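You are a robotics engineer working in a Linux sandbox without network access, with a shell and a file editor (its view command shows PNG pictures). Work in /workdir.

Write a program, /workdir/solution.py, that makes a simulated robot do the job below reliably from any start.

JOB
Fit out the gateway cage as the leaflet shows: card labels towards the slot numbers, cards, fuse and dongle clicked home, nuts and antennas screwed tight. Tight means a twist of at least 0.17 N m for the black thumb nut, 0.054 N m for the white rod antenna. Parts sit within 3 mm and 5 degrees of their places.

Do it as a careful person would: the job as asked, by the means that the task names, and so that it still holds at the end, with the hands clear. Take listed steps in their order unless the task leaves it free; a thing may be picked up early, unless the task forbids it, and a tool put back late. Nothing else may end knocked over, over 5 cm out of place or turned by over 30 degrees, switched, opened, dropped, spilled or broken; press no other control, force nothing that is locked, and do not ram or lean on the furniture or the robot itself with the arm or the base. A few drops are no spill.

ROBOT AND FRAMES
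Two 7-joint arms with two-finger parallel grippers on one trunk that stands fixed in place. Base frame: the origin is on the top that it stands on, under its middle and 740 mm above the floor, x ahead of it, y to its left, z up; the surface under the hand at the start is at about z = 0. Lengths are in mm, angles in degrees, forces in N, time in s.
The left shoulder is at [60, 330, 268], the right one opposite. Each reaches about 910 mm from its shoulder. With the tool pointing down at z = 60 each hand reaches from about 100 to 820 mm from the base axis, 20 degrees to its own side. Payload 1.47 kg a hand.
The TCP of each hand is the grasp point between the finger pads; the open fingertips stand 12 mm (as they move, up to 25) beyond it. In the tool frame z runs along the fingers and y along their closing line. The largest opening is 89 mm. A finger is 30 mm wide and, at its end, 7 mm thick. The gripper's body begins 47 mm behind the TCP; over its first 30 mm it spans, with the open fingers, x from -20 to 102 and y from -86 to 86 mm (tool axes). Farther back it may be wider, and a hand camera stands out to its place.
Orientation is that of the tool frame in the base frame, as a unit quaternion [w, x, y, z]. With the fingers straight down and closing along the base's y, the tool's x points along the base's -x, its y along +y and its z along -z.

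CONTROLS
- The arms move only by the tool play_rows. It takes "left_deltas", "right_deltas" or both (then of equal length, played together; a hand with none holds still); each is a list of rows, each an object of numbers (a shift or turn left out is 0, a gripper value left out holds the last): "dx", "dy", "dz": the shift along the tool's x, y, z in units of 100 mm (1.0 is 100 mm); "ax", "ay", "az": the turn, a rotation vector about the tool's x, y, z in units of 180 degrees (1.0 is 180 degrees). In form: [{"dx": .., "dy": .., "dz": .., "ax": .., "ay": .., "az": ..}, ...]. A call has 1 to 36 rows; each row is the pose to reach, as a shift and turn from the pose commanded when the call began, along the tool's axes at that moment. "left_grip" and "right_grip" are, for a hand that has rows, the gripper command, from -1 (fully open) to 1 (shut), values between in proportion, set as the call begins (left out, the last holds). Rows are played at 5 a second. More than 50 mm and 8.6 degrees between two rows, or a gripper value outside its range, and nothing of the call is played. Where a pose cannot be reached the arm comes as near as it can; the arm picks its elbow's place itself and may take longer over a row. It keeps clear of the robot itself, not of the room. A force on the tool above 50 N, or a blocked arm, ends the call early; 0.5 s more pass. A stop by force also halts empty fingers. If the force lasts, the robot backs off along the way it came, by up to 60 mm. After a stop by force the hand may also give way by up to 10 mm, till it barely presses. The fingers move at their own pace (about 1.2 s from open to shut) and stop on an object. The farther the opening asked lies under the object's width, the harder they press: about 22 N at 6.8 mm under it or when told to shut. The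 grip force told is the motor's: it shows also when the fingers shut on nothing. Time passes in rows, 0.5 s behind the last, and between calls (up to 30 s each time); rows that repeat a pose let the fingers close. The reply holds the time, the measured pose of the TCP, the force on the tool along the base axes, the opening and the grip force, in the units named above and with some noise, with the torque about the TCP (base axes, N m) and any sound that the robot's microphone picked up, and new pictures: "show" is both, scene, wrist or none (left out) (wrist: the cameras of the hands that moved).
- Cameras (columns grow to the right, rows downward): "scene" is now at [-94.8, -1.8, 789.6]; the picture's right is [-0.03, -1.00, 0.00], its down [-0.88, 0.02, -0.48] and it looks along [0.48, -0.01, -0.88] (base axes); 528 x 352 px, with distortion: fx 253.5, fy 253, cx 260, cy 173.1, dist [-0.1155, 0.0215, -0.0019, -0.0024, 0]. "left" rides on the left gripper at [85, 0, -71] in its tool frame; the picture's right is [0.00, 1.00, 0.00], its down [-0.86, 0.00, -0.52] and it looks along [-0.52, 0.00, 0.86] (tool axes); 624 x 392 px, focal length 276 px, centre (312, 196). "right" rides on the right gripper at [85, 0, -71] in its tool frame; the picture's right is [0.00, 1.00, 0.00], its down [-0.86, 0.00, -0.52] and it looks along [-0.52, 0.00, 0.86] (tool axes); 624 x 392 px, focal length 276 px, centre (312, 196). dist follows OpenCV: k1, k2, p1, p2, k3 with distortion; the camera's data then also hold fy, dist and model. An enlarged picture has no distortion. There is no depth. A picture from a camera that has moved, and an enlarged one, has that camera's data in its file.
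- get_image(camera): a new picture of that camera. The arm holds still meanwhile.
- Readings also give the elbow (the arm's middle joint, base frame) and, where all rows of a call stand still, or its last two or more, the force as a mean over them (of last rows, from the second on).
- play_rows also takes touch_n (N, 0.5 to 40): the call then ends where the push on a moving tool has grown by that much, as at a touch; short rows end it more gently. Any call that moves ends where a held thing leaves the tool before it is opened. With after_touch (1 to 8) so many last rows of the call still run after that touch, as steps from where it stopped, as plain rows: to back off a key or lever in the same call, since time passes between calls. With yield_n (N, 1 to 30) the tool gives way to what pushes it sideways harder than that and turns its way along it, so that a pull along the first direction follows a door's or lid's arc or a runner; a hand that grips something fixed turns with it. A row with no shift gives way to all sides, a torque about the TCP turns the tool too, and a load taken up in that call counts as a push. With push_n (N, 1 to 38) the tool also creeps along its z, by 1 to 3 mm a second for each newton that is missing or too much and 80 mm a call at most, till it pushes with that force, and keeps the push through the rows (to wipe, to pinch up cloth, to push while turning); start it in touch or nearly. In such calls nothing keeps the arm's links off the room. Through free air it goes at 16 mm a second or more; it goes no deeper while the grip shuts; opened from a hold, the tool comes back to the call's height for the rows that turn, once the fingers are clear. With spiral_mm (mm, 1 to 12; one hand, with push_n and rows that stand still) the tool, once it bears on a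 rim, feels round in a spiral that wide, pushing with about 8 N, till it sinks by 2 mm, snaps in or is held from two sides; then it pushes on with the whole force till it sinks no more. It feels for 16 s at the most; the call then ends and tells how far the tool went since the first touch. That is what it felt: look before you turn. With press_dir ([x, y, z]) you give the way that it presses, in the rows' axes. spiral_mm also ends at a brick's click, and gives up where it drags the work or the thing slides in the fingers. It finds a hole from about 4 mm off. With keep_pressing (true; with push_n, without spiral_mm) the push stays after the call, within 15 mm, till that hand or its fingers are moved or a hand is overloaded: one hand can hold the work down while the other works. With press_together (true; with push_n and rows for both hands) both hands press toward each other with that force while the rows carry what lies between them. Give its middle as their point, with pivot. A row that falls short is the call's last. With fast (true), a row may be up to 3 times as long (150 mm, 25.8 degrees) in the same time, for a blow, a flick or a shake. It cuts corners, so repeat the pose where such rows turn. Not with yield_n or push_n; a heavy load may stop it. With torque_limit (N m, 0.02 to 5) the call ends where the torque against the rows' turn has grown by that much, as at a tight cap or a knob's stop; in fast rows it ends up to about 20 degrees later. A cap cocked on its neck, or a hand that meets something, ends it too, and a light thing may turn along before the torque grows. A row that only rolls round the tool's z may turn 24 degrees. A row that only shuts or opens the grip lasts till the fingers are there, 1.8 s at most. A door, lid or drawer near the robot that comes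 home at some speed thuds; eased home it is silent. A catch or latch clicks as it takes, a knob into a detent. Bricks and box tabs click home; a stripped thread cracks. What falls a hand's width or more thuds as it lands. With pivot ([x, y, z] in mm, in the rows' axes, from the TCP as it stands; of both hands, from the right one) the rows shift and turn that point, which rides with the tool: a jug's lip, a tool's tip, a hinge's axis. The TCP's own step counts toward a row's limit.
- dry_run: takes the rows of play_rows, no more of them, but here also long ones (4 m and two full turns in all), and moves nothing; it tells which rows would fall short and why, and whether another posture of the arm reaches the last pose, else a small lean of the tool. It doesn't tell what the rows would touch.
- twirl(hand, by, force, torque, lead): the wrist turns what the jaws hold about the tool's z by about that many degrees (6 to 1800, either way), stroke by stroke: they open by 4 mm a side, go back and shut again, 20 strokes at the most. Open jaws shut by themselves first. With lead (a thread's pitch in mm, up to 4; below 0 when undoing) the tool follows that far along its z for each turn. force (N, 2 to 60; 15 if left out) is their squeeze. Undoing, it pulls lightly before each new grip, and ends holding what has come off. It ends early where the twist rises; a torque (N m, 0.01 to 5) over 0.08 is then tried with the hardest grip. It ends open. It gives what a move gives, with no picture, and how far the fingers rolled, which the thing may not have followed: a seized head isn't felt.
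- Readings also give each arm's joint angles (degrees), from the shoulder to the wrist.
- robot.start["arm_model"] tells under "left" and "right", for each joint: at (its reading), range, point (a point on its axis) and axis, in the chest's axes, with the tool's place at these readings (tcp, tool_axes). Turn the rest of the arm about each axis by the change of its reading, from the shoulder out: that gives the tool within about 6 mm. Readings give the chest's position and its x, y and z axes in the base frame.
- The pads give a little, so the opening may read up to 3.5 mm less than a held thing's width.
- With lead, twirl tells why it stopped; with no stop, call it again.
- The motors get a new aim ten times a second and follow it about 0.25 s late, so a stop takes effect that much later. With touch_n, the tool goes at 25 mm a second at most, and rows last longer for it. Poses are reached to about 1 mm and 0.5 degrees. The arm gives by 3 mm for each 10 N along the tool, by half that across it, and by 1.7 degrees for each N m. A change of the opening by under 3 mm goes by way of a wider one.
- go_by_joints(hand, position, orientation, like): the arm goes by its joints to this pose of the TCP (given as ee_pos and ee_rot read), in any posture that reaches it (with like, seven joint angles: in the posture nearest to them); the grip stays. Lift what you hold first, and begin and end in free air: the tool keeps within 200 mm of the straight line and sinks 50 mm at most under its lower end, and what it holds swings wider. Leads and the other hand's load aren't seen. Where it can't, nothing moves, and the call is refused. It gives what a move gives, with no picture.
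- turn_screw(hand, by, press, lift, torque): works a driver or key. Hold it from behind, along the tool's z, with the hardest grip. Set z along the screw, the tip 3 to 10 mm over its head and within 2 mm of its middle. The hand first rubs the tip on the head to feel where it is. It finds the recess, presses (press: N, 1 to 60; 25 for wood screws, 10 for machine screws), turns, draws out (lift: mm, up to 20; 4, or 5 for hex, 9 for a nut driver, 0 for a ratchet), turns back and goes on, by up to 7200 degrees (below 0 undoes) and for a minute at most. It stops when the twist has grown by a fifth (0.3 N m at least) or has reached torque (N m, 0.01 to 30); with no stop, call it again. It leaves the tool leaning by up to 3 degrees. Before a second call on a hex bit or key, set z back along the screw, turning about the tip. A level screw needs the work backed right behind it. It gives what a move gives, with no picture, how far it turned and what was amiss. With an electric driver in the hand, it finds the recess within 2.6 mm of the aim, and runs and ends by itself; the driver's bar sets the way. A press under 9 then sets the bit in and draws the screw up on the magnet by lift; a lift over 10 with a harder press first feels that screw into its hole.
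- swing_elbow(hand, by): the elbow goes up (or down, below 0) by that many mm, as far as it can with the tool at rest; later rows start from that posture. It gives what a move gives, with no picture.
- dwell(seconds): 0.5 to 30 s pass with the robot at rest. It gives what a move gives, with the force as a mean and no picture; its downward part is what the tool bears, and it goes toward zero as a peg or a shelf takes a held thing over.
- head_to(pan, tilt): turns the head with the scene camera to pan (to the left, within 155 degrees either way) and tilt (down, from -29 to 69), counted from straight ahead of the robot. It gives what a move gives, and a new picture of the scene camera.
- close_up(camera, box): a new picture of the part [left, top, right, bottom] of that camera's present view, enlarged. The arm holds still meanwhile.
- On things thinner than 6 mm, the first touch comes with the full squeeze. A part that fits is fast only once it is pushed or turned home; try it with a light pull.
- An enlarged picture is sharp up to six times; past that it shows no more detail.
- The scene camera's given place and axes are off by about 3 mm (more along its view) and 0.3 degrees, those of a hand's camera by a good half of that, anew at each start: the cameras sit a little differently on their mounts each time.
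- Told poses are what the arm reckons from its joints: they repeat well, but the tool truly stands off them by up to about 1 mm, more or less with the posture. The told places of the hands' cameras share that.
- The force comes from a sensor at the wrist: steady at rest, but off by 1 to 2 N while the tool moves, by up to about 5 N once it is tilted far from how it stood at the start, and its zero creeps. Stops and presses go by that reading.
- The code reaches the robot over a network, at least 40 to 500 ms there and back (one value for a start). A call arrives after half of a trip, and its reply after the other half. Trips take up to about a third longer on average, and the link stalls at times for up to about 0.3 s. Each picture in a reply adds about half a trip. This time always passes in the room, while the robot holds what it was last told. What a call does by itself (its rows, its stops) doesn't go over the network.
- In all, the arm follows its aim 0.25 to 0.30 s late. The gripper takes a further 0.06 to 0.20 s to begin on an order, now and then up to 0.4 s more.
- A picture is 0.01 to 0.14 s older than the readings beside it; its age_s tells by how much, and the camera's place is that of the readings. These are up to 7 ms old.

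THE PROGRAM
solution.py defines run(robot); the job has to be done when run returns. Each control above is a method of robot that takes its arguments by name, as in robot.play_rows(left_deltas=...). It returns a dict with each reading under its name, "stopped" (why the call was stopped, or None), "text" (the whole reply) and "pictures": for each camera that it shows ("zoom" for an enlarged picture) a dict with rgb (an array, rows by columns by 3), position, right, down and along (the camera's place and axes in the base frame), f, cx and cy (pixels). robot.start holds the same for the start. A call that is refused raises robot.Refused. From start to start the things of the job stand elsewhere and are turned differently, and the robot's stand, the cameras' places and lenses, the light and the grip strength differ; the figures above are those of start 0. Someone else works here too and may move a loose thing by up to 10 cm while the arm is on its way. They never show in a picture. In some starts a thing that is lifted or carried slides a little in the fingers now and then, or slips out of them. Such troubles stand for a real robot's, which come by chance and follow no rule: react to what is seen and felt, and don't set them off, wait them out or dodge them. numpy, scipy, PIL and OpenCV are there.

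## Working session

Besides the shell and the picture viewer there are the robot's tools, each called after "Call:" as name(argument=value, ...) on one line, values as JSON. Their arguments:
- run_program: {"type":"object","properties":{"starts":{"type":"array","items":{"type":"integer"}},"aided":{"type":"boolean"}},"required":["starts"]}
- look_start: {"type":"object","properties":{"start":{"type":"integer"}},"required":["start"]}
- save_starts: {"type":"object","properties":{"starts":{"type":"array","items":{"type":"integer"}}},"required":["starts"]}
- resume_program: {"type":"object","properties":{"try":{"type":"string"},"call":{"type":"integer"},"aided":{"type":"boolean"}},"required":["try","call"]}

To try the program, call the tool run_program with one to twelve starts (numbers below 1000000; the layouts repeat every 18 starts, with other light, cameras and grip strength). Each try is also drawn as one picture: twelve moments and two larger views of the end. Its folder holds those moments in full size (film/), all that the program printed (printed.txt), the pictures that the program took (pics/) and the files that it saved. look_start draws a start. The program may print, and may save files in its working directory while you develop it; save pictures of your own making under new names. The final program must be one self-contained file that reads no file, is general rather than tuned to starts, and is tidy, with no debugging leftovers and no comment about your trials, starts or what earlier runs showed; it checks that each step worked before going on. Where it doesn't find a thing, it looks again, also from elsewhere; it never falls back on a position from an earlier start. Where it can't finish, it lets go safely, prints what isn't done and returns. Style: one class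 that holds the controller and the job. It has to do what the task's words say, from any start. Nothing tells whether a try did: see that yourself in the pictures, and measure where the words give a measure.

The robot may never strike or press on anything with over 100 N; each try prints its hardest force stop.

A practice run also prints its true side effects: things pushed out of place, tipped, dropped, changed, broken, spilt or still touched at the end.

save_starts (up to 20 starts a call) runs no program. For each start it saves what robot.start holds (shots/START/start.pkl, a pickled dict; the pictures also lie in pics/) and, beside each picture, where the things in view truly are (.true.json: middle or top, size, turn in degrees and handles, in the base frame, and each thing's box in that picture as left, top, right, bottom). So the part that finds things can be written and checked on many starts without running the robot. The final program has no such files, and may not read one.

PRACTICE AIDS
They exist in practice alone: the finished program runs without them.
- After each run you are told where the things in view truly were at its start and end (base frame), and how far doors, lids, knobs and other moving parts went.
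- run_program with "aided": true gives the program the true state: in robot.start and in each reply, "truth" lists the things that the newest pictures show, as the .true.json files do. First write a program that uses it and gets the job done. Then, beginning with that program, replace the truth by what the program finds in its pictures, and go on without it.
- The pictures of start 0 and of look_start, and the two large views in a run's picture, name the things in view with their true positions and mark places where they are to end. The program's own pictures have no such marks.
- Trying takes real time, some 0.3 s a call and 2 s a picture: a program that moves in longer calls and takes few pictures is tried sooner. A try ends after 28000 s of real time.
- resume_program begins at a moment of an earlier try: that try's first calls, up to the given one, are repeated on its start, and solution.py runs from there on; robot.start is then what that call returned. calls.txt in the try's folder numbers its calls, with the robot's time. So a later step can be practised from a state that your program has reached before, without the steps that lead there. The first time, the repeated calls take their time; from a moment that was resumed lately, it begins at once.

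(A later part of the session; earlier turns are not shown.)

```bash
cd /workdir && cat mk.py && cat src/00_head.py src/05_shapes.py src/06_things.py
```

```text
import glob,sys
s=''.join(open(f).read() for f in sorted(glob.glob('/workdir/src/*.py')))
if 'final' not in sys.argv:
    s=s.replace('import functools','import os; os.environ["OPENBLAS_NUM_THREADS"]="1"\nimport functools',1)+open('/workdir/dev/debug.py').read()
    if len(sys.argv)>1 and sys.argv[1]!='-': s=s.replace('RESUME = None','RESUME = %r'%('/workdir/'+sys.argv[1]))
    if len(sys.argv)>2: s=s.replace('EXP = None','EXP = %r'%open(sys.argv[2]).read())
open('/workdir/solution.py','w').write(s); compile(s,'solution.py','exec'); print(len(s.split('\n')),'lines')
"""Fits out the gateway cage: fan, filter, seven cards, lock bar, nuts, fuse, dongle, antennas.

Every thing has a model of boxes and cylinders. The models are fitted to the edges in the hand
cameras' pictures, and the same models keep hands and arms clear of the room and of each other.
Poses are 4 x 4 matrices in the base frame (mm); angles are in degrees.
"""
import functools
import itertools
from types import SimpleNamespace as Record

import cv2
import numpy as np
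from scipy.sparse.csgraph import dijkstra
from scipy.spatial import cKDTree
from scipy.spatial.transform import Rotation

X, Y, Z = 0, 1, 2
HANDS = ("left", "right")
OTHER = {"left": "right", "right": "left"}


# ---------------------------------------------------------------- geometry

def shift(x=0.0, y=0.0, z=0.0):
    x, y, z = np.broadcast_arrays(x, y, z)
    pose = np.tile(np.eye(4), x.shape + (1, 1))
    pose[..., :3, 3] = np.stack([x, y, z], -1)
    return pose


def turn(axis, degrees):
    angle = np.radians(degrees)
    i, j = (axis + 1) % 3, (axis + 2) % 3
    pose = np.tile(np.eye(4), np.shape(angle) + (1, 1))
    pose[..., i, i] = pose[..., j, j] = np.cos(angle)
    pose[..., j, i] = np.sin(angle)
    pose[..., i, j] = -np.sin(angle)
    return pose


def twist(step):
    """The pose of a shift and a rotation vector (radians)."""
    step = np.asarray(step, float)
    pose = shift(*np.moveaxis(step[..., :3], -1, 0))
    pose[..., :3, :3] = Rotation.from_rotvec(step[..., 3:]).as_matrix()
    return pose


def untwist(pose):
    return np.concatenate([pose[..., :3, 3], Rotation.from_matrix(pose[..., :3, :3]).as_rotvec()], -1)


def inv(pose):
    return np.linalg.inv(pose)


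def norm(vectors):
    return np.linalg.norm(vectors, axis=-1)


def unit(vectors):
    return vectors / np.maximum(norm(vectors), 1e-9)[..., None]


def dot(a, b):
    return np.einsum("...i,...i->...", a, b)


def rotated(pose, vectors):
    return vectors @ np.swapaxes(pose[..., :3, :3], -1, -2)


def placed(pose, points):
    return rotated(pose, points) + pose[..., None, :3, 3]


def apart(a, b):
    """Distance and angle between two poses."""
    step = untwist(inv(a) @ b)
    return norm(step[..., :3]), np.degrees(norm(step[..., 3:]))


def boxes(*spans):
    """Boxes from (x0, x1, y0, y1, z0, z1); each is 3 x 5: three axes, centre, half size."""
    spans = np.array(spans, float).reshape(-1, 3, 2)
    out = np.zeros((len(spans), 3, 5))
    out[..., :3] = np.eye(3)
    out[..., 3] = spans.mean(-1)
    out[..., 4] = abs(spans[..., 1] - spans[..., 0]) / 2
    return out


def moved(pose, solid):
    out = pose[..., None, :3, :3] @ solid
    out[..., 3] += pose[..., None, :3, 3]
    out[..., 4] = solid[..., 4]
    return out


def grown(solid, margin):
    return solid + np.reshape(margin, (-1, 1)) * [0, 0, 0, 0, 1]


def joined(solids):
    return np.concatenate(list(solids) or [boxes()], -3)


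def gap(many, fixed, reach=30.0):
    """Clearance, capped at reach, between each set of boxes in many and the fixed boxes."""
    fixed = np.broadcast_to(fixed, (len(many),) + fixed.shape[-3:])
    wide_a, wide_b = (dot(abs(s[..., :3]), s[..., None, :, 4]) for s in (many, fixed))
    near = True
    for axis in (X, Y, Z):
        offset = abs(many[:, :, None, axis, 3] - fixed[:, None, :, axis, 3])
        near = near & (offset < wide_a[:, :, None, axis] + wide_b[:, None, :, axis] + reach)
    which, i, j = np.nonzero(near)
    a, b = many[which, i], fixed[which, j]
    relative = np.swapaxes(a[..., :3], 1, 2) @ np.concatenate([b[..., :3], b[..., 3:4] - a[..., 3:4]], -1)
    r, t, half_a, half_b = relative[..., :3], relative[..., 3], a[..., 4], b[..., 4]
    size, nxt, prv = abs(r), [1, 2, 0], [2, 0, 1]
    faces_a = abs(t) - half_a - dot(size, half_b[:, None])
    faces_b = abs((t[:, None] @ r)[:, 0]) - half_b - (half_a[:, None] @ size)[:, 0]
    edges = (abs(t[:, prv, None] * r[:, nxt] - t[:, nxt, None] * r[:, prv])
             - half_a[:, nxt, None] * size[:, prv] - half_a[:, prv, None] * size[:, nxt]
             - half_b[:, None, nxt] * size[..., prv] - half_b[:, None, prv] * size[..., nxt])
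    edges = np.where(size < 0.999, edges / np.sqrt(np.maximum(1 - r * r, 1e-6)), -np.inf)
    out = np.full(len(many), float(reach))
    np.minimum.at(out, which, np.concatenate([faces_a, faces_b, edges.reshape(-1, 9)], 1).max(1))
    return out


def free_share(eye, points, solid):
    """The share of the way from the eye to each of the points that lies before the first box."""
    axes = np.swapaxes(solid[..., :3], 1, 2)
    start = dot(axes, (eye - solid[..., 3])[:, None]).T.astype(np.float32)
    half = solid[..., 4].T.astype(np.float32)
    rays = (points - eye).astype(np.float32)
    enter, leave = 0.0, 1.0
    for axis in (X, Y, Z):
        pace = 1 / (rays @ axes[:, axis].T.astype(np.float32) + np.float32(1e-12))
        middle, spread = -start[axis] * pace, half[axis] * abs(pace)
        enter, leave = np.maximum(enter, middle - spread), np.minimum(leave, middle + spread)
    return np.where(enter < leave, enter, 1).min(-1, initial=1)


def hidden(eye, points, solid):
    return free_share(eye, points, solid) < 1


# ---------------------------------------------------------------- the robot's own shape

JOINT_AXES = (Z, Y, Z, Y, Z, Y, Z)
JOINT_OFFSETS = np.array([[0, 0, 0], [0, 0, 0], [0, 0, 293], [52.5, 0, 0],
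                          [-77.5, 0, 342.5], [0, 0, 0], [-76, 0, 97]])
FLANGE_TO_TCP = shift(z=149.8) @ turn(Z, 180)
RIGHT_LINKS = (boxes((-50, 50, -52, 118, -60, 50)),
               boxes((-48, 48, -46, 118, 0, 155), (-48, 48, -46, 46, 155, 225)),
               boxes((-48, 100, -48, 70, -75, 48)),
               boxes((-100, 45, -102, 48, -45, 60), (-120, -20, -102, 48, 60, 155), (-122, -33, -45, 45, 155, 230)),
               boxes((-42, 42, -86, 46, -120, 42)),
               boxes((-116, 40, -45, 55, -45, 45), (-116, -36, -40, 40, 45, 97)))
LINKS = {"right": RIGHT_LINKS,
         "left": [moved(shift(y=-2 * link[:, Y, 3]), link[:, None])[:, 0] for link in RIGHT_LINKS]}
COLUMN = boxes((-50, 50, -50, 50, -268, -60), (-62, 62, -62, 62, -268, -255), (-125, -50, -35, 35, -268, -200))
MAST = boxes((-130, 30, -40, 40, 0, 900), (-52, 52, -52, 52, 0, 90), (-40, 76, -28, 28, 80, 115))
PARKED = {"left": np.array([8.0, -32, 0, 72, 0, 115, 0]), "right": np.array([-25.0, -32, 0, 72, 0, 115, 0])}
HAND_CAMERA = shift(85, 0, -71) @ turn(Y, -31.15) @ turn(Z, 90)
WIDE_OPEN, EMPTY = 89.0, 0.8
CLUTTER = boxes((-100, 900, -1200, 1200, 0, 105))
CRUISE = 125.0


def fingertip(opening):
    """How far the fingertips stand beyond the TCP; the fingers swing on 55 mm links."""
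    return np.sqrt(55.0 ** 2 - (opening / 2 - 9) ** 2) - 30.5


def finger_boxes(opening):
    y, tip = opening / 2, fingertip(opening)
    one = boxes((-15.5, 15.5, y, y + 7, tip - 42, tip), (-9, 9, y + 7, y + 14, tip - 42, tip - 9),
                (-16, 16, y + 2, y + 20, tip - 66, tip - 39), (-10, 10, y + 18, y + 34, -80, tip - 45),
                (-10, 10, y + 30, min(53 + 0.43 * opening, 87), -80, tip - 52 - 0.1 * opening))
    return joined([one, moved(turn(Z, 180), one)])


def hand_boxes(opening):
    return joined([finger_boxes(opening),
                   boxes((-27, 27, -53, 53, -80, -47), (-38, 38, -52, 52, -150, -80),
                         (-62, -35, -22, 22, -122, -79), (70, 112, -15, 15, -101, -63),
                         (35, 90, -8, 8, -130, -85))])


# ---------------------------------------------------------------- models of the things

# Ranges of hue, saturation and brightness.
PALETTE = {"red": (-14, 13, 0.33, 1, 25, 300), "orange": (15, 34, 0.4, 1, 45, 300), "brown": (14, 34, 0.22, 1, 30, 215),
           "yellow": (39, 62, 0.45, 1, 50, 300), "gold": (26, 72, 0.27, 1, 50, 300),
           "olive": (28, 64, 0.11, 0.75, 20, 185), "green": (100, 158, 0.18, 1, 15, 300),
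           "blue": (205.5, 228, 0.38, 1, 30, 300), "purple": (248, 290, 0.22, 1, 25, 300),
           "black": (-30, 330, 0, 1, 0, 55), "white": (-30, 330, 0, 0.14, 168, 400),
           "metal": (-30, 330, 0, 0.14, 145, 400), "grey": (-30, 330, 0, 0.14, 40, 175)}
COLOURS = list(PALETTE)
BLACK, WHITE, METAL, GREY = (COLOURS.index(name) for name in ("black", "white", "metal", "grey"))
IN_A_ROD = ((0.7, 0.7, 1), (0.93, 0.36, 1), (0.36, 0.93, 1))


def block(colour, x, y, z, rounded=0.0, solid=True):
    """A box; a single number stands for a span as far to both sides."""
    spans = np.array([(-s, s) if np.isscalar(s) else sorted(s) for s in (x, y, z)], float)
    return Record(colour=colour, spans=spans, rounded=rounded, solid=solid, rod=False)


def rod(colour, radius, z, x=0.0, y=0.0, solid=True):
    """A cylinder along z."""
    spans = np.array([(x - radius, x + radius), (y - radius, y + radius), z], float)
    return Record(colour=colour, spans=spans, rounded=0.0, solid=solid, rod=True)


def spread(half, step):
    count = int(2 * half / step + 0.41)
    return half * (2 * np.arange(count) + 1 - count) / max(count, 1)


def piece_edges(piece, step):
    """Points along a piece's edges: place, direction, both face normals, radius of rounding."""
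    centre, half, axes = piece.spans.mean(1), np.diff(piece.spans)[:, 0] / 2, np.eye(3)
    if piece.rod:
        for angle in spread(np.pi, min(step / round(half[X] + 0.21), 0.8)):
            radial = np.array([np.cos(angle), np.sin(angle), 0])
            for end in (axes[Z], -axes[Z])[:1 + (half[Z] > 1.2)]:
                yield centre + half[X] * radial + half[Z] * end, np.cross(end, radial), end, radial, 0.0
        for along, sign in itertools.product(spread(half[Z], step), (-1, 1)):
            yield centre + along * axes[Z], sign * axes[Z], np.zeros(3), np.zeros(3), half[X]
        return
    half = half - piece.rounded
    for k, first, second in itertools.product((X, Y, Z), (-1, 1), (-1, 1)):
        a, b = first * axes[(k + 1) % 3], second * axes[(k + 2) % 3]
        for along in spread(half[k], step):
            yield centre + (a + b) * half + along * axes[k], np.cross(a, b), a, b, piece.rounded


def piece_faces(piece, step):
    """Points on a piece's faces with their normals."""
    centre, half, axes = piece.spans.mean(1), np.diff(piece.spans)[:, 0] / 2, np.eye(3)
    for k, sign in itertools.product((X, Y, Z), (-1, 1)):
        i, j = (k + 1) % 3, (k + 2) % 3
        for a, b in itertools.product(*[spread(h, min(step, max(2 * h, 3))) for h in half[[i, j]]]):
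            point, normal = sign * half[k] * axes[k] + a * axes[i] + b * axes[j], sign * axes[k]
            if piece.rod and k != Z:
                normal = unit(point * [1, 1, 0])
                point = half[X] * normal + point * axes[Z]
            if not (piece.rod and k == Z and np.hypot(a, b) > 0.9 * half[X]):
                yield centre + point, normal


def model(step, *pieces):
    """Edge points, face points and boxes of a thing; pieces with no colour are only in the way."""
    seen = [piece for piece in pieces if piece.colour]
    edges = [(*edge, COLOURS.index(piece.colour)) for piece in seen for edge in piece_edges(piece, step)]
    faces = [(*face, COLOURS.index(piece.colour)) for piece in seen for face in piece_faces(piece, 2 * step)]
    bodies = [piece for piece in pieces if piece.solid]
    solid = boxes(*[piece.spans for piece in bodies])
    opaque = np.array([np.column_stack([box[:, :4], box[:, 4] * share - 0.3 - 0.35 * piece.rounded])
                       for box, piece in zip(solid, bodies)
                       for share in (IN_A_ROD[:1 + 2 * (box[X, 4] > 5)] if piece.rod else [1])])
    low, high = (solid[..., 3] - solid[..., 4]).min(0), (solid[..., 3] + solid[..., 4]).max(0)
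    return Record(edges=Record(**dict(zip(("point", "along", "face_a", "face_b", "radius", "colour"),
                                          map(np.array, zip(*edges))))),
                  faces=Record(**dict(zip(("point", "normal", "colour"), map(np.array, zip(*faces))))),
                  solid=solid, opaque=opaque, centre=(low + high) / 2, radius=norm(high - low) / 2)


def combined(shape, part, pose):
    """A model with another one fixed to it."""
    def merged(mine, theirs):
        return Record(**{key: np.concatenate([getattr(mine, key), values if values.ndim == 1 else
                                              placed(pose, values) if key == "point" else rotated(pose, values)])
                         for key, values in vars(theirs).items()})

    return Record(edges=merged(shape.edges, part.edges), faces=merged(shape.faces, part.faces),
                  solid=joined([shape.solid, moved(pose, part.solid)]),
                  opaque=joined([shape.opaque, moved(pose, part.opaque)]), centre=shape.centre, radius=shape.radius)


SLOTS = -51.0 + 24 * np.arange(7)
CAGE_TOP = 78.0
STUDS = ((-114.5, -47.0), (114.5, -47.0))
SOCKET_Y = 40.0
SIDES = (-1, 1)
GUIDES = [(-111.5, -104), (-64.2, -54.1), (96.1, 111.5)] + [(x + 3.1, x + 20.9) for x in SLOTS[:-1]]
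CAGE = model(4, *[block("metal", (s * 111.5, s * 118.3), 61.5, (2.9, CAGE_TOP)) for s in SIDES],
             *[block("metal", 111.5, (s * 50.6, s * 58.2), (2.9, CAGE_TOP)) for s in SIDES],
             *[rod("metal", 2.4, (CAGE_TOP, 101.6), *stud) for stud in STUDS],
             block("metal", 111.5, 61.1, (1.5, 2.9)), block("green", (-64.9, 106.9), 44.6, (9, 10.4)),
             *[block("red", span, (s * 46.3, s * 50.6), (77.9, CAGE_TOP), solid=False)
               for s in SIDES for span in GUIDES],
             *[block("white", (x + s * 1.55, x + s * 4.25), 38.8, (16.5, 16.6), solid=False)
               for s in SIDES for x in SLOTS])


def card(colour, board, *fittings):
    """A card; its origin is the middle of the underside of its plate, its label is towards -y."""
    return model(2, block(colour, 11.5, 55.9, (0, 2.4)), block(colour, 6.2, 15, (0, 20), rounded=2),
                 block(board, 0.8, 50, (-68.1, 0)), block("gold", (0.85, 0.9), 35.7, (-67.7, -62), solid=False),
                 *fittings)


AERIAL_SOCKET = (rod("gold", 4.8, (2.4, 5.5), y=SOCKET_Y), rod("gold", 2.8, (4, 10.8), y=SOCKET_Y),
                 rod("gold", 1.9, (11, 12.5), y=SOCKET_Y))
SHAPES = {
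    "cage": CAGE,
    "tray": model(6, *[block("grey", (s * 117.5, s * 120), 125, (0, 9)) for s in SIDES],
                  *[block("grey", 120, (s * 122.5, s * 125), (0, 9)) for s in SIDES],
                  block("grey", 117.5, 122.5, (0, 4)),
                  *[block("grey", 93.3, wall, (4, 34)) for wall in ((-2, 5.7), (98.7, 106.5))]),
    "fan": model(2, block("metal", 11.5, 56, (0, 2.4)), block("metal", 6.1, 15, (0, 19.8), rounded=2),
                 block("black", 10.6, 49.9, (-68, 0))),
    "filter": model(2, block("white", 4.6, 15, (-4, 20), rounded=1.5), block("white", 4.6, 50, (-68, -0.5))),
    "red card": card("red", "green", rod("black", 6.9, (2.4, 12.3), y=SOCKET_Y)),
    "green card": card("green", "green", *[rod("white", 1.65, (2.4, 3), x, y, solid=False)
                                           for x in (-4, 4) for y in (28, 36, 44)]),
    "yellow card": card("yellow", "olive", *AERIAL_SOCKET),
    "black card": card("black", "blue", block("white", 4.6, (SOCKET_Y - 8.3, SOCKET_Y + 8.3), (2.4, 11.5))),
    "blue card": card("blue", "blue", block("white", 8, (32, 46), (2.4, 3.4))),
    "orange card": card("orange", "olive", *AERIAL_SOCKET),
    "lock bar": model(2, block("metal", 121.7, 7.2, (0, 8.6)),
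                      *[rod("metal", 2.7, (8.5, 8.6), x, solid=False) for x, _ in STUDS]),
    "nut": model(1.5, rod("black", 11.85, (5, 18)), rod("black", 3.3, (17.9, 18), solid=False), rod("black", 7.3, (0, 5))),
    "fuse": model(1.5, rod("brown", 7, (11.1, 32.8)), rod("brown", 6, (33, 34)), rod("metal", 3, (0.4, 11))),
    "dongle": model(1.5, block("purple", 4.5, 9, (9.2, 44), rounded=1.5), block("metal", 2.3, 6, (0, 9.2))),
    "antenna": model(1.5, rod("white", 6.3, (10, 61.8)), rod("white", 5, (62, 64)), rod("gold", 6.3, (0.6, 10))),
}
LEAFLET = model(8, block("white", (0, 299), 210, (-3, 0)), block(None, (60, 299), 210, (-40, -3)))
LEAFLET_SLOPE = 61.5
ROUND = ("nut", "fuse", "antenna")
LEVEL = ("cage", "tray")
UNLATCHED = ("fan", "filter", "lock bar")
SMALL = ("dongle",) + ROUND
TIGHT = {"nut": 0.17, "antenna": 0.054}
PITCH = {"nut": 0.8, "antenna": 0.7}
# How high over its seat a part first meets it; cards, fan and filter have the depth of the cage.
ENTRY = {"lock bar": 21.2, "nut": 12.6, "fuse": 10.0, "dongle": 9.1, "antenna": 7.0}
CAGE_DEPTH = 68.1
HANDLE_WIDTH = 12.4
```

```bash
cd /workdir && cat src/08_search.py src/09_grasps.py
```

```text
# ---------------------------------------------------------------- finding things

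CELL = 4.0
HEADINGS = 8
PLAINEST_FIRST = ("red card", "yellow card", "orange card", "green card", "fan", "blue card", "black card",
                  "lock bar", "filter", "dongle", "fuse", "antenna", "nut")
LEANING = [(15, 0), (30, 0), (45, 0)] + list(itertools.product((60, 71, 81, 91, 101, 112), range(-30, 31, 10)))


def rests(kind):
    """The tilts and rolls in which a thing rests on a flat surface, and those in which it may be propped."""
    if kind in LEVEL:
        return [(0, 0)], []
    if kind == "lock bar":
        return [(0, 0)], [(4, 0), (8, 0), (14, 0), (20, 0), (28, 0), (0, 90)]
    if kind == "nut":
        return [(0, 0), (48, 0), (90, 0), (180, 0)], [(20, 0), (130, 0)]
    if kind in ("fuse", "antenna", "dongle"):
        return [(0, 0), (90, 0)], [(12, 0), (75, 0), (105, 0), (0, 90)]
    return [(0, 0), (81 if "card" in kind else 90, 0)], LEANING


def look_volume(views, low, high, solid):
    """For each cell over the table, the share of the views that show there each colour, and edges of each heading."""
    origin = np.array([low[X], low[Y], -CELL])
    nx, ny = ((np.array(high) - low) / CELL).astype(int)
    counts = np.zeros((32, ny, nx, 16 + HEADINGS), np.uint8)
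    for view in views:
        lens = np.array([[view.f, 0, view.centre[0]], [0, view.f, view.centre[1]], [0, 0, 1]])
        lowest, edges = np.where(view.colours, lowest_seen(view, solid) - 6, np.inf), view.edges[:len(view.edges) // 2]
        edge_lowest = lowest[edges[:, 1].astype(int), edges[:, 0].astype(int)]
        rays = rotated(view.pose, np.column_stack([(edges[:, :2] - view.centre) / view.f, np.ones(len(edges))]))
        across = unit(np.cross(rays, edges[:, 3:1:-1] * [1, -1] @ view.pose[:3, :2].T)[:, :2])
        heading = np.floor(np.arctan2(across[:, Y], across[:, X]) * HEADINGS / np.pi).astype(int)
        channels = 16 + np.array([[heading], [heading + 1]]) % HEADINGS
        for level, layer in enumerate(counts):
            height = origin[Z] + CELL * level
            bits, shown = view.colours * (lowest < height), edge_lowest < height
            plane = (lens @ (inv(view.pose) @ shift(*origin) @ shift(z=CELL * level))[:3])[:, [X, Y, 3]] * [CELL, CELL, 1]
            warped = cv2.warpPerspective(bits, plane, (nx, ny), flags=cv2.INTER_NEAREST | cv2.WARP_INVERSE_MAP)
            layer[..., :16] += np.unpackbits(warped.view(np.uint8), bitorder="little").reshape(ny, nx, 16)
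            places = (view.eye - origin + rays[shown] * (height - view.eye[Z]) / rays[shown, Z:])[:, :2]
            cells = np.round([(places + side * across[shown]) / CELL for side in SIDES])
            cells = np.clip(cells, 0, [nx - 1, ny - 1]).astype(int)
            layer[cells[..., Y], cells[..., X], channels[..., shown]] += 1
    for layer in counts:
        layer[:] = np.minimum(layer / np.maximum(layer[..., UNHIDDEN, None], np.float32(2)), 1) * 255
        layer[[0, -1]] = layer[:, [0, -1]] = 0
    return Record(share=np.ascontiguousarray(np.moveaxis(counts, -1, 0)), origin=origin)


def stencil(thing, lean):
    """What a leaning model shows from above: colours within, none of them around it, and level edges."""
    shape = thing.shape
    eye, faces, pick = np.array([0, 0, 500.0]), shape.faces, np.random.default_rng(0).permutation
    points = placed(lean, faces.point)
    up = (rotated(lean, faces.normal)[:, Z] > 0.3) & ~hidden(eye, points, moved(lean, shape.opaque))
    index, rim, outward = outline(shape, lean, eye, boxes())
    rim, outward, along = placed(lean, rim), rotated(lean, outward), rotated(lean, shape.edges.along[index])
    clear = ~hidden(eye, 2 * (rim + 7 * outward) - eye, moved(lean, shape.solid))
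    inner, outer, lines = (pick(np.flatnonzero(mask))[:most] for mask, most in
                           ((up, 90), (clear, 40), (abs(along[:, Z]) < 0.6, 80)))
    weights = np.bincount(faces.colour[inner])[faces.colour[inner]] ** -0.6
    colour = COLOURS.index("red") if thing.kind == "cage" else np.bincount(faces.colour[up]).argmax()
    like = points[up & (faces.colour == colour)]
    anchor = like[np.argmin(norm(like - like.mean(0)))]
    return Record(point=np.vstack([points[inner], (rim + 7 * outward)[outer], rim[lines]]) - anchor,
                  colour=np.concatenate([faces.colour[inner], shape.edges.colour[index[outer]]]),
                  heading=np.degrees(np.arctan2(along[lines, X], -along[lines, Y])), anchor=anchor, key=colour,
                  weight=np.concatenate([0.6 * weights / weights.sum(), np.full(len(outer), -0.5 / len(outer)),
                                         np.full(len(lines), 1 / len(lines))]) / 255)


def hunches(thing, leans, volume, heights, support, count):
    """The poses, well apart and not under other things, in which a leaning thing suits the volume best."""
    shape, flat = thing.shape, volume.share.ravel()
    strides, cells, found = np.array(volume.share.strides), {}, []
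    for tilt, roll in leans:
        lean = turn(X, roll) @ turn(Y, tilt)
        marks = stencil(thing, lean)
        if marks.key not in cells:
            places = np.argwhere(volume.share[marks.key] > 60)[:, ::-1]
            cells[marks.key] = places[volume.origin[Z] + CELL * places[:, Z] > heights[places[:, Y], places[:, X]]]
        places = cells[marks.key]
        lowest = volume.origin[Z] + CELL * places[:, Z] - marks.anchor[Z] + foot(shape, lean)
        places = places[(lowest > -4) & (lowest < support[places[:, Y], places[:, X]])]
        starts, order = places @ strides[:0:-1], np.random.default_rng(0).permutation(len(marks.point))
        for yaw in np.linspace(0, 360, int(0.8 * norm(marks.point[:, :2]).max()) * bool(len(places)), endpoint=False):
            channels = np.append(marks.colour, 16 + np.round((marks.heading + yaw) * HEADINGS / 180) % HEADINGS)
            offsets = np.column_stack([np.round(rotated(turn(Z, yaw), marks.point) / CELL), channels]).astype(int) @ strides[::-1]
            best, scores = np.arange(len(starts)), 0
            for batch, keep in zip(np.split(order, [10, 40]), (1500, 150, 150)):
                scores = scores + marks.weight[batch] @ flat.take(offsets[batch, None] + starts[best], mode="clip")
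                kept = np.argpartition(-scores, min(keep, len(scores) - 1))[:keep]
                best, scores = best[kept], scores[kept]
            for _ in range(5):
                k = scores.argmax()
                found.append((scores[k], places[best[k]], yaw, marks.anchor, lean))
                scores[abs(places[best] - places[best[k]]).max(1) < 4] = 0
    found.sort(key=lambda hunch: -hunch[0])
    corners, chosen = shape.centre + 0.7 * shape.radius * np.vstack([np.eye(3), -np.eye(3)]), []
    for score, place, yaw, anchor, lean in found[:400]:
        pose = shift(*volume.origin + CELL * place) @ turn(Z, yaw) @ shift(*-anchor) @ lean
        here = placed(pose, corners[2::3] if thing.kind in ROUND else corners)
        fresh = all(max(norm(here[:, None] - there).min(1).max(), norm(here[-1] - there[-1])) > 6 for _, there in chosen)
        nearby = sum(norm(here.mean(0) - there.mean(0)) < 0.6 * shape.radius for _, there in chosen)
        if score > 0.3 and fresh and nearby < count / 3 and len(chosen) < count:
            chosen.append((pose, here))
    return [pose for pose, _ in chosen]


def skyline(volume, solid):
    """How high the boxes stand over each column of a volume."""
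    heights = np.full(volume.share.shape[2:], -9.0)
    signs = np.array(list(itertools.product(SIDES, repeat=3)))
    outlines = [box[:, 3] + (signs * box[:, 4]) @ box[:, :3].T for box in solid]
    for points in sorted(outlines, key=lambda points: points[:, Z].max()):
        hull = cv2.convexHull(np.round((points - volume.origin)[:, :2] / CELL).astype(np.int32))
        cv2.fillConvexPoly(heights, hull, points[:, Z].max())
    return heights


def foot(shape, pose):
    return placed(pose, shape.edges.point)[:, Z].min()


def loose_slack(kind):
    return (8, 8, 1, 0.3, 0.3, 8) if kind in LEVEL else (8, 8, 8, 10, 10, 10)


def candidates(thing, volume, views, others):
    """Fitted poses that a thing may have, the likeliest first; one that was lifted may lie on other things."""
    kind, shape, results, heights = thing.kind, thing.shape, [], skyline(volume, others)
    support = (3 if kind in LEVEL else 16) + thing.lifted * cv2.dilate(heights.clip(0), np.ones((21, 21)))
    stable, propped = rests(kind)
    poses = [hunch @ spin for leans, count in [([lean], 6) for lean in stable] + [(propped, 9)]
             for hunch in hunches(thing, leans, volume, heights, support, count)
             for spin in turn(Z, np.arange(0, 360, 90 if kind in LEVEL else 360))]
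    for pose in poses + [thing.pose] * (thing.pose is not None):
        middle = placed(pose, shape.centre[None])[0]
        near = sorted((view for view in views if project(view, middle)[2]),
                      key=lambda view: norm(view.eye - middle) + 150 * hidden(view.eye, middle, others))[:7]
        proof = evidence(shape, near, middle, shape.radius + 10)
        result = fit(shape, pose, proof, others, loose_slack(kind), (3, 1.5, 0.7), 300)
        tilt = np.degrees(np.arccos(np.clip(result.pose[Z, Z], -1, 1)))
        likely = 0.3 if foot(shape, result.pose) < -4 else 1 if min(abs(tilt - rest) for rest, _ in stable) < 5 else 0.8
        likely *= (result.total + 10) / (result.total + 40)
        results.append(Record(pose=result.pose, merit=likely * merit(shape, result, near, others)))
    return sorted(results, key=lambda result: -result.merit)


def merit(shape, result, views, others):
    """How well a fit is borne out by edges and colours, without being sunk into other things."""
    specks = moved(shift(*placed(result.pose, shape.faces.point[::3]).T), boxes((0,) * 6))
    buried = np.mean(gap(specks, others, 1) < 0)
    return (result.score * result.total / (result.total + 10) * np.clip(1.4 - 2.5 * buried, 0, 1)
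            * np.sqrt(colour_match(shape, result.pose, views, others)))


def telltales(thing, pose, proof, others):
    """How well the views bear out what is on one side only: a card's fittings and contacts, a tray's outer rack."""
    result = fit(thing.shape, pose, proof, others, (0.1,) * 6, (1.5 if thing.kind == "tray" else 0.5,), 6000)
    if not result.total:
        return 0.0
    (x, y, z), support = result.seen.point.T, result.match - 0.25
    sight = unit(placed(inv(pose), result.seen.camera[:, :3, 3]) - result.seen.point)
    raised = (y > 22) & (z > (10 if thing.kind == "tray" else np.where(sight[:, Z] > 0.3, 2.5, 4.5)))
    contacts = (abs(z + 62) < 0.5) & (abs(y) < 36) & (sight[:, X] > 0.3)
    return support[raised].sum() + 0.5 * support[contacts].sum()


def colour_match(shape, pose, views, others):
    """The share of a model's faces that have their colour in the views; small pieces count more, the main one must show."""
    faces, hits, tries = shape.faces, np.zeros(len(COLOURS)), np.zeros(len(COLOURS))
    points, normals = placed(pose, faces.point), rotated(pose, faces.normal)
    middle = placed(pose, shape.centre[None])[0]
    lit = normals[:, Z] > np.where(np.isin(faces.colour, (WHITE, METAL)), 0.5, -0.1)
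    for view in views:
        uv, _, inside = project(view, points)
        index = np.flatnonzero(inside & lit & (dot(normals, unit(view.eye - points)) > 0.35))
        solid = joined([moved(pose, shape.opaque), in_the_way(view.eye, middle, shape.radius, others)])
        index = index[~hidden(view.eye, points[index], solid)]
        bits = view.colours[tuple(np.round(uv[index, ::-1]).astype(int).T)]
        np.add.at(hits, faces.colour[index], bits >> faces.colour[index] & 1)
        np.add.at(tries, faces.colour[index], bits >> UNHIDDEN)
    share, main = (hits / np.sqrt(tries + 1)).sum() / max(np.sqrt(tries).sum(), 1), faces.colour[0]
    return share if main in (WHITE, METAL, GREY) else min(share, 4 * (hits[main] + 2) / (tries[main] + 2))


def straightened(picture):
    """A picture of the head's camera without its lens's distortion."""
    lens, plain = (np.array([[picture["f"], 0, picture["cx"]], [0, fy, picture["cy"]], [0, 0, 1]])
                   for fy in (picture.get("fy", picture["f"]), picture["f"]))
    return {**picture, "rgb": cv2.undistort(picture["rgb"], lens, np.array(picture.get("dist", [0.0] * 5)), None, plain)}


def colours_at(picture, points):
    """A picture's colours where it shows the points, not a number for those outside it."""
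    local = placed(inv(camera_pose(picture)), points.reshape(-1, 3))
    uv = [picture["cx"], picture["cy"]] + picture["f"] * local[:, :2] / np.maximum(local[:, Z:], 1)
    colours = pixels_at(cv2.blur(picture["rgb"], (3, 3)), uv) + 3.0
    colours[((uv < 0) | (uv > picture["rgb"].shape[1::-1])).any(1)] = np.nan
    return colours.reshape(points.shape)


def table_corners(pictures):
    """The near right and the far left corner of the blue mat."""
    grid = np.stack(np.meshgrid(np.arange(-200, 1000, 4.0), np.arange(-1100, 1100, 4.0), [0.0]), -1)[:, :, 0]
    colours = np.array([colours_at(picture, grid) for picture in pictures])
    blueness = colours[..., 2] / colours[..., 0]
    usual = np.nanpercentile(blueness[:, norm(grid - [300, 0, 0]) < 350], 80)
    mat = cv2.morphologyEx((blueness > 0.87 * usual).any(0).astype(np.uint8), cv2.MORPH_OPEN, np.ones((7, 7)))
    _, patches, sizes, _ = cv2.connectedComponentsWithStats(cv2.dilate(mat, np.ones((25, 25))))
    points = grid[(patches == 1 + sizes[1:, cv2.CC_STAT_AREA].argmax()) & (mat > 0)]
    return np.percentile(points[:, :2], [0.1, 99.9], axis=0)


def leaflet_pose(pictures, low, high):
    """Where the leaflet leans at the back of the table, by the bright rim of its lower half."""
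    rim = np.array([(0, y, -1, 0) for y in np.linspace(-200, 200, 21)]
                   + [(x, 210 * side, 0, side) for x in np.linspace(10, 150, 10) for side in SIDES])
    pairs = np.pad([rim[:, :2] + away * rim[:, 2:] for away in (-6, 8)], ((0, 0), (0, 0), (0, 1)))
    x, y, yaw = np.meshgrid(high[X] - np.arange(150, 280, 5), np.arange(low[Y] + 200, high[Y] - 200, 6), np.arange(-8, 9, 2))
    poses = (shift(x, y, 4) @ turn(Z, yaw) @ turn(Y, -LEAFLET_SLOPE)).reshape(-1, 1, 4, 4)
    contrast = 0
    for picture in pictures:
        red = colours_at(picture, placed(poses, pairs))[..., 0]
        contrast = contrast + np.nansum(np.clip(red[:, 0] - red[:, 1], -20, 60), 1)
    return poses[contrast.argmax(), 0]


# ---------------------------------------------------------------- ways to hold the things

def handhold(frame, width, half, cost=0.0, least=90.0):
    """Two opposite faces. The fingers close along the frame's y and best come along its z."""
    return Record(frame=frame, width=width, half=half, cost=cost, least=least)


def handholds(kind):
    above, beside = turn(X, 180), turn(Y, 90) @ turn(Z, 90)
    if kind in ROUND:
        middle, width, half = {"nut": (11.5, 23.7, 6.5), "fuse": (23, 14, 11), "antenna": (33, 12.6, 31)}[kind]
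        return [handhold(shift(z=middle) @ above, width, (4, half), least=50)]
    if kind == "dongle":
        return [handhold(shift(z=27) @ turn(Z, 90) @ above, 9, (8, 17)), handhold(shift(z=27) @ above, 18, (4, 17), 8, 55)]
    if kind == "lock bar":
        return [handhold(shift(x, 0, 4.3) @ turn(X, roll), width, (15, half), 0.4 * abs(x), 150)
                for x in (-45, 0, 45) for roll, width, half in ((180, 14.2, 4.3), (90, 8.6, 7.1))]
    middle, width = (1.2, 2.4) if "card" in kind else (-33, 70.4) if kind == "fan" else (-34.2, 67.5)
    return [handhold(shift(z=11.5) @ above, 30, (4.5 if kind == "filter" else 6, 8.5), least=70),
            *[handhold(shift(0, 42 * end, middle) @ beside, width, (14, 4.6 if kind == "filter" else 11.5),
                       20 * (end > 0 and "card" in kind)) for end in SIDES]]


def hands_at(tools, widths, spare, back=0.0):
    """Boxes of hands at tool poses, shut on the widths, opened by spare, and so drawn back."""
    widths, index = np.unique(np.broadcast_to(widths, len(tools)), return_inverse=True)
    opened = [hand_boxes(min(width + spare, WIDE_OPEN)) for width in widths]
    swept = [joined([finger_boxes(width)[::5], hand] + [moved(shift(z=-back), hand)] * (back > 0))
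             for width, hand in zip(widths, opened)]
    return moved(tools, np.array(swept)[index])


@functools.cache
def grasps_of(kind):
    """The tool poses in a thing's frame whose pads cover enough of a handhold.

    Each has a width, a cost and a further cost as the grasp that fits the thing. A thin plate may
    be pinched askew: it settles between the pads as it is lifted. The grasps of a round thing
    repeat, turned about its axis, after the first distinct ones.
    """
    rows = []
    for hold in handholds(kind):
        angle, side, depth = (values.ravel() for values in np.meshgrid(
            np.arange(-180, 180, 15), (0, -4, 4, -8, 8, -13, 13, -19, 19, -26, 26), (5.5, 7, 8.5, 10, 12, 14, 17, 20)))
        face = np.array([(x, 0, z) for x in spread(hold.half[0], 0.5) for z in spread(hold.half[1], 0.5)])
        local = placed(inv(turn(Y, angle) @ shift(side)), face)
        along = np.where(abs(local[..., X]) < 15, local[..., Z], 1e3)
        tips = along.min(1) - 0.25 + depth
        area = 0.25 * (along < np.minimum(tips, 99)[:, None]).sum(1)
        angle, side, depth, tips, area = (values[area >= hold.least] for values in (angle, side, depth, tips, area))
        pads, to_tcp = hold.frame @ turn(Y, angle) @ shift(side, 0, tips - 4), shift(z=4 - fingertip(hold.width))
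        cost = hold.cost + 30 * hold.least / np.minimum(area, 2.6 * hold.least) + 0.2 * abs(side) + 0.05 * depth
        lean = np.where(hold.frame[Z, Z] < -0.9, abs(angle), 180)
        final = np.where(lean <= 45, 0.035 * lean ** 2 + 40 * (kind in TIGHT) * (lean + abs(side) > 0), np.inf)
        for skew, flip in itertools.product((0, -12, 12, -22, 22) if hold.width < 5 else (0,), turn(Z, [0, 180])):
            poses = pads @ turn(X, skew) @ to_tcp @ flip
            free = gap(hands_at(poses, hold.width + 6 + abs(skew) / 3, 8 - abs(skew) / 3), SHAPES[kind].solid) > 1.3
            rows.append([values[free] for values in (poses, pads @ to_tcp @ flip, np.full(len(cost), hold.width),
                                                     cost + 2.5 * abs(skew), final)])
    poses, settled, width, cost, final = map(np.concatenate, zip(*rows))
    spins = turn(Z, np.arange(0, 180, 15 if kind in ROUND else 180))[:, None]
    return Record(poses=np.vstack(spins @ poses), settled=np.vstack(spins @ settled), width=np.tile(width, len(spins)),
                  cost=np.tile(cost, len(spins)), final=final)


def one_grasp(grasps, index, spare):
    return Record(pose=grasps.poses[index], settled=grasps.settled[index], width=grasps.width[index],
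                  opening=min(grasps.width[index] + spare, WIDE_OPEN))


def sharing_costs(grasps, index, pose, width):
    """How cramped some grasps are by another hand's grasp of the same thing; infinite where they clash."""
    cost = np.full(len(index), np.inf)
    across = abs(grasps.poses[index, :3, Z] @ pose[:3, Z] + 0.1) < 0.65
    if across.any():
        room = gap(hands_at(grasps.poses[index[across]], grasps.width[index[across]], 10), hands_at(pose[None], width, 8)[0], 5)
        cost[across] = np.where(room > 1, (5 - room) ** 2, np.inf)
    return cost


def passing_costs(grasps, index, finals):
    """What it costs, from some grasps, for the other hand to take the thing in one of its final grasps."""
    cost, finals = np.full(len(finals), np.inf), finals + grasps.cost
    order = np.argsort(finals)[:np.isfinite(finals).sum()]
    for k in order[np.unique(np.geomspace(1, len(order), 40).astype(int)) - 1] if len(order) else ():
        index = index[cost[index] > finals[k] + 5]
        cost[index] = np.minimum(cost[index], finals[k] + sharing_costs(grasps, index, grasps.poses[k], grasps.width[k]))
    return cost


def like_turns(kind, step=15):
    """The turns about its own z that leave a thing the same."""
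    return turn(Z, np.arange(0, 360, step if kind in ROUND else 360 if "card" in kind else 180))


def slant(tools):
    """How far tools point from straight down."""
    return np.degrees(np.arccos(np.clip(-tools[..., Z, Z], -1, 1)))


def lowest_point(solid):
    return (solid[..., Z, 3] - dot(abs(solid[..., Z, :3]), solid[..., 4])).min(-1)


def middle_of(thing):
    return placed(thing.pose, thing.shape.centre[None])[0]


def levelled(pose):
    return shift(*pose[:2, 3]) @ turn(Z, np.degrees(np.arctan2(pose[Y, X] - pose[X, Y], pose[X, X] + pose[Y, Y])))
```

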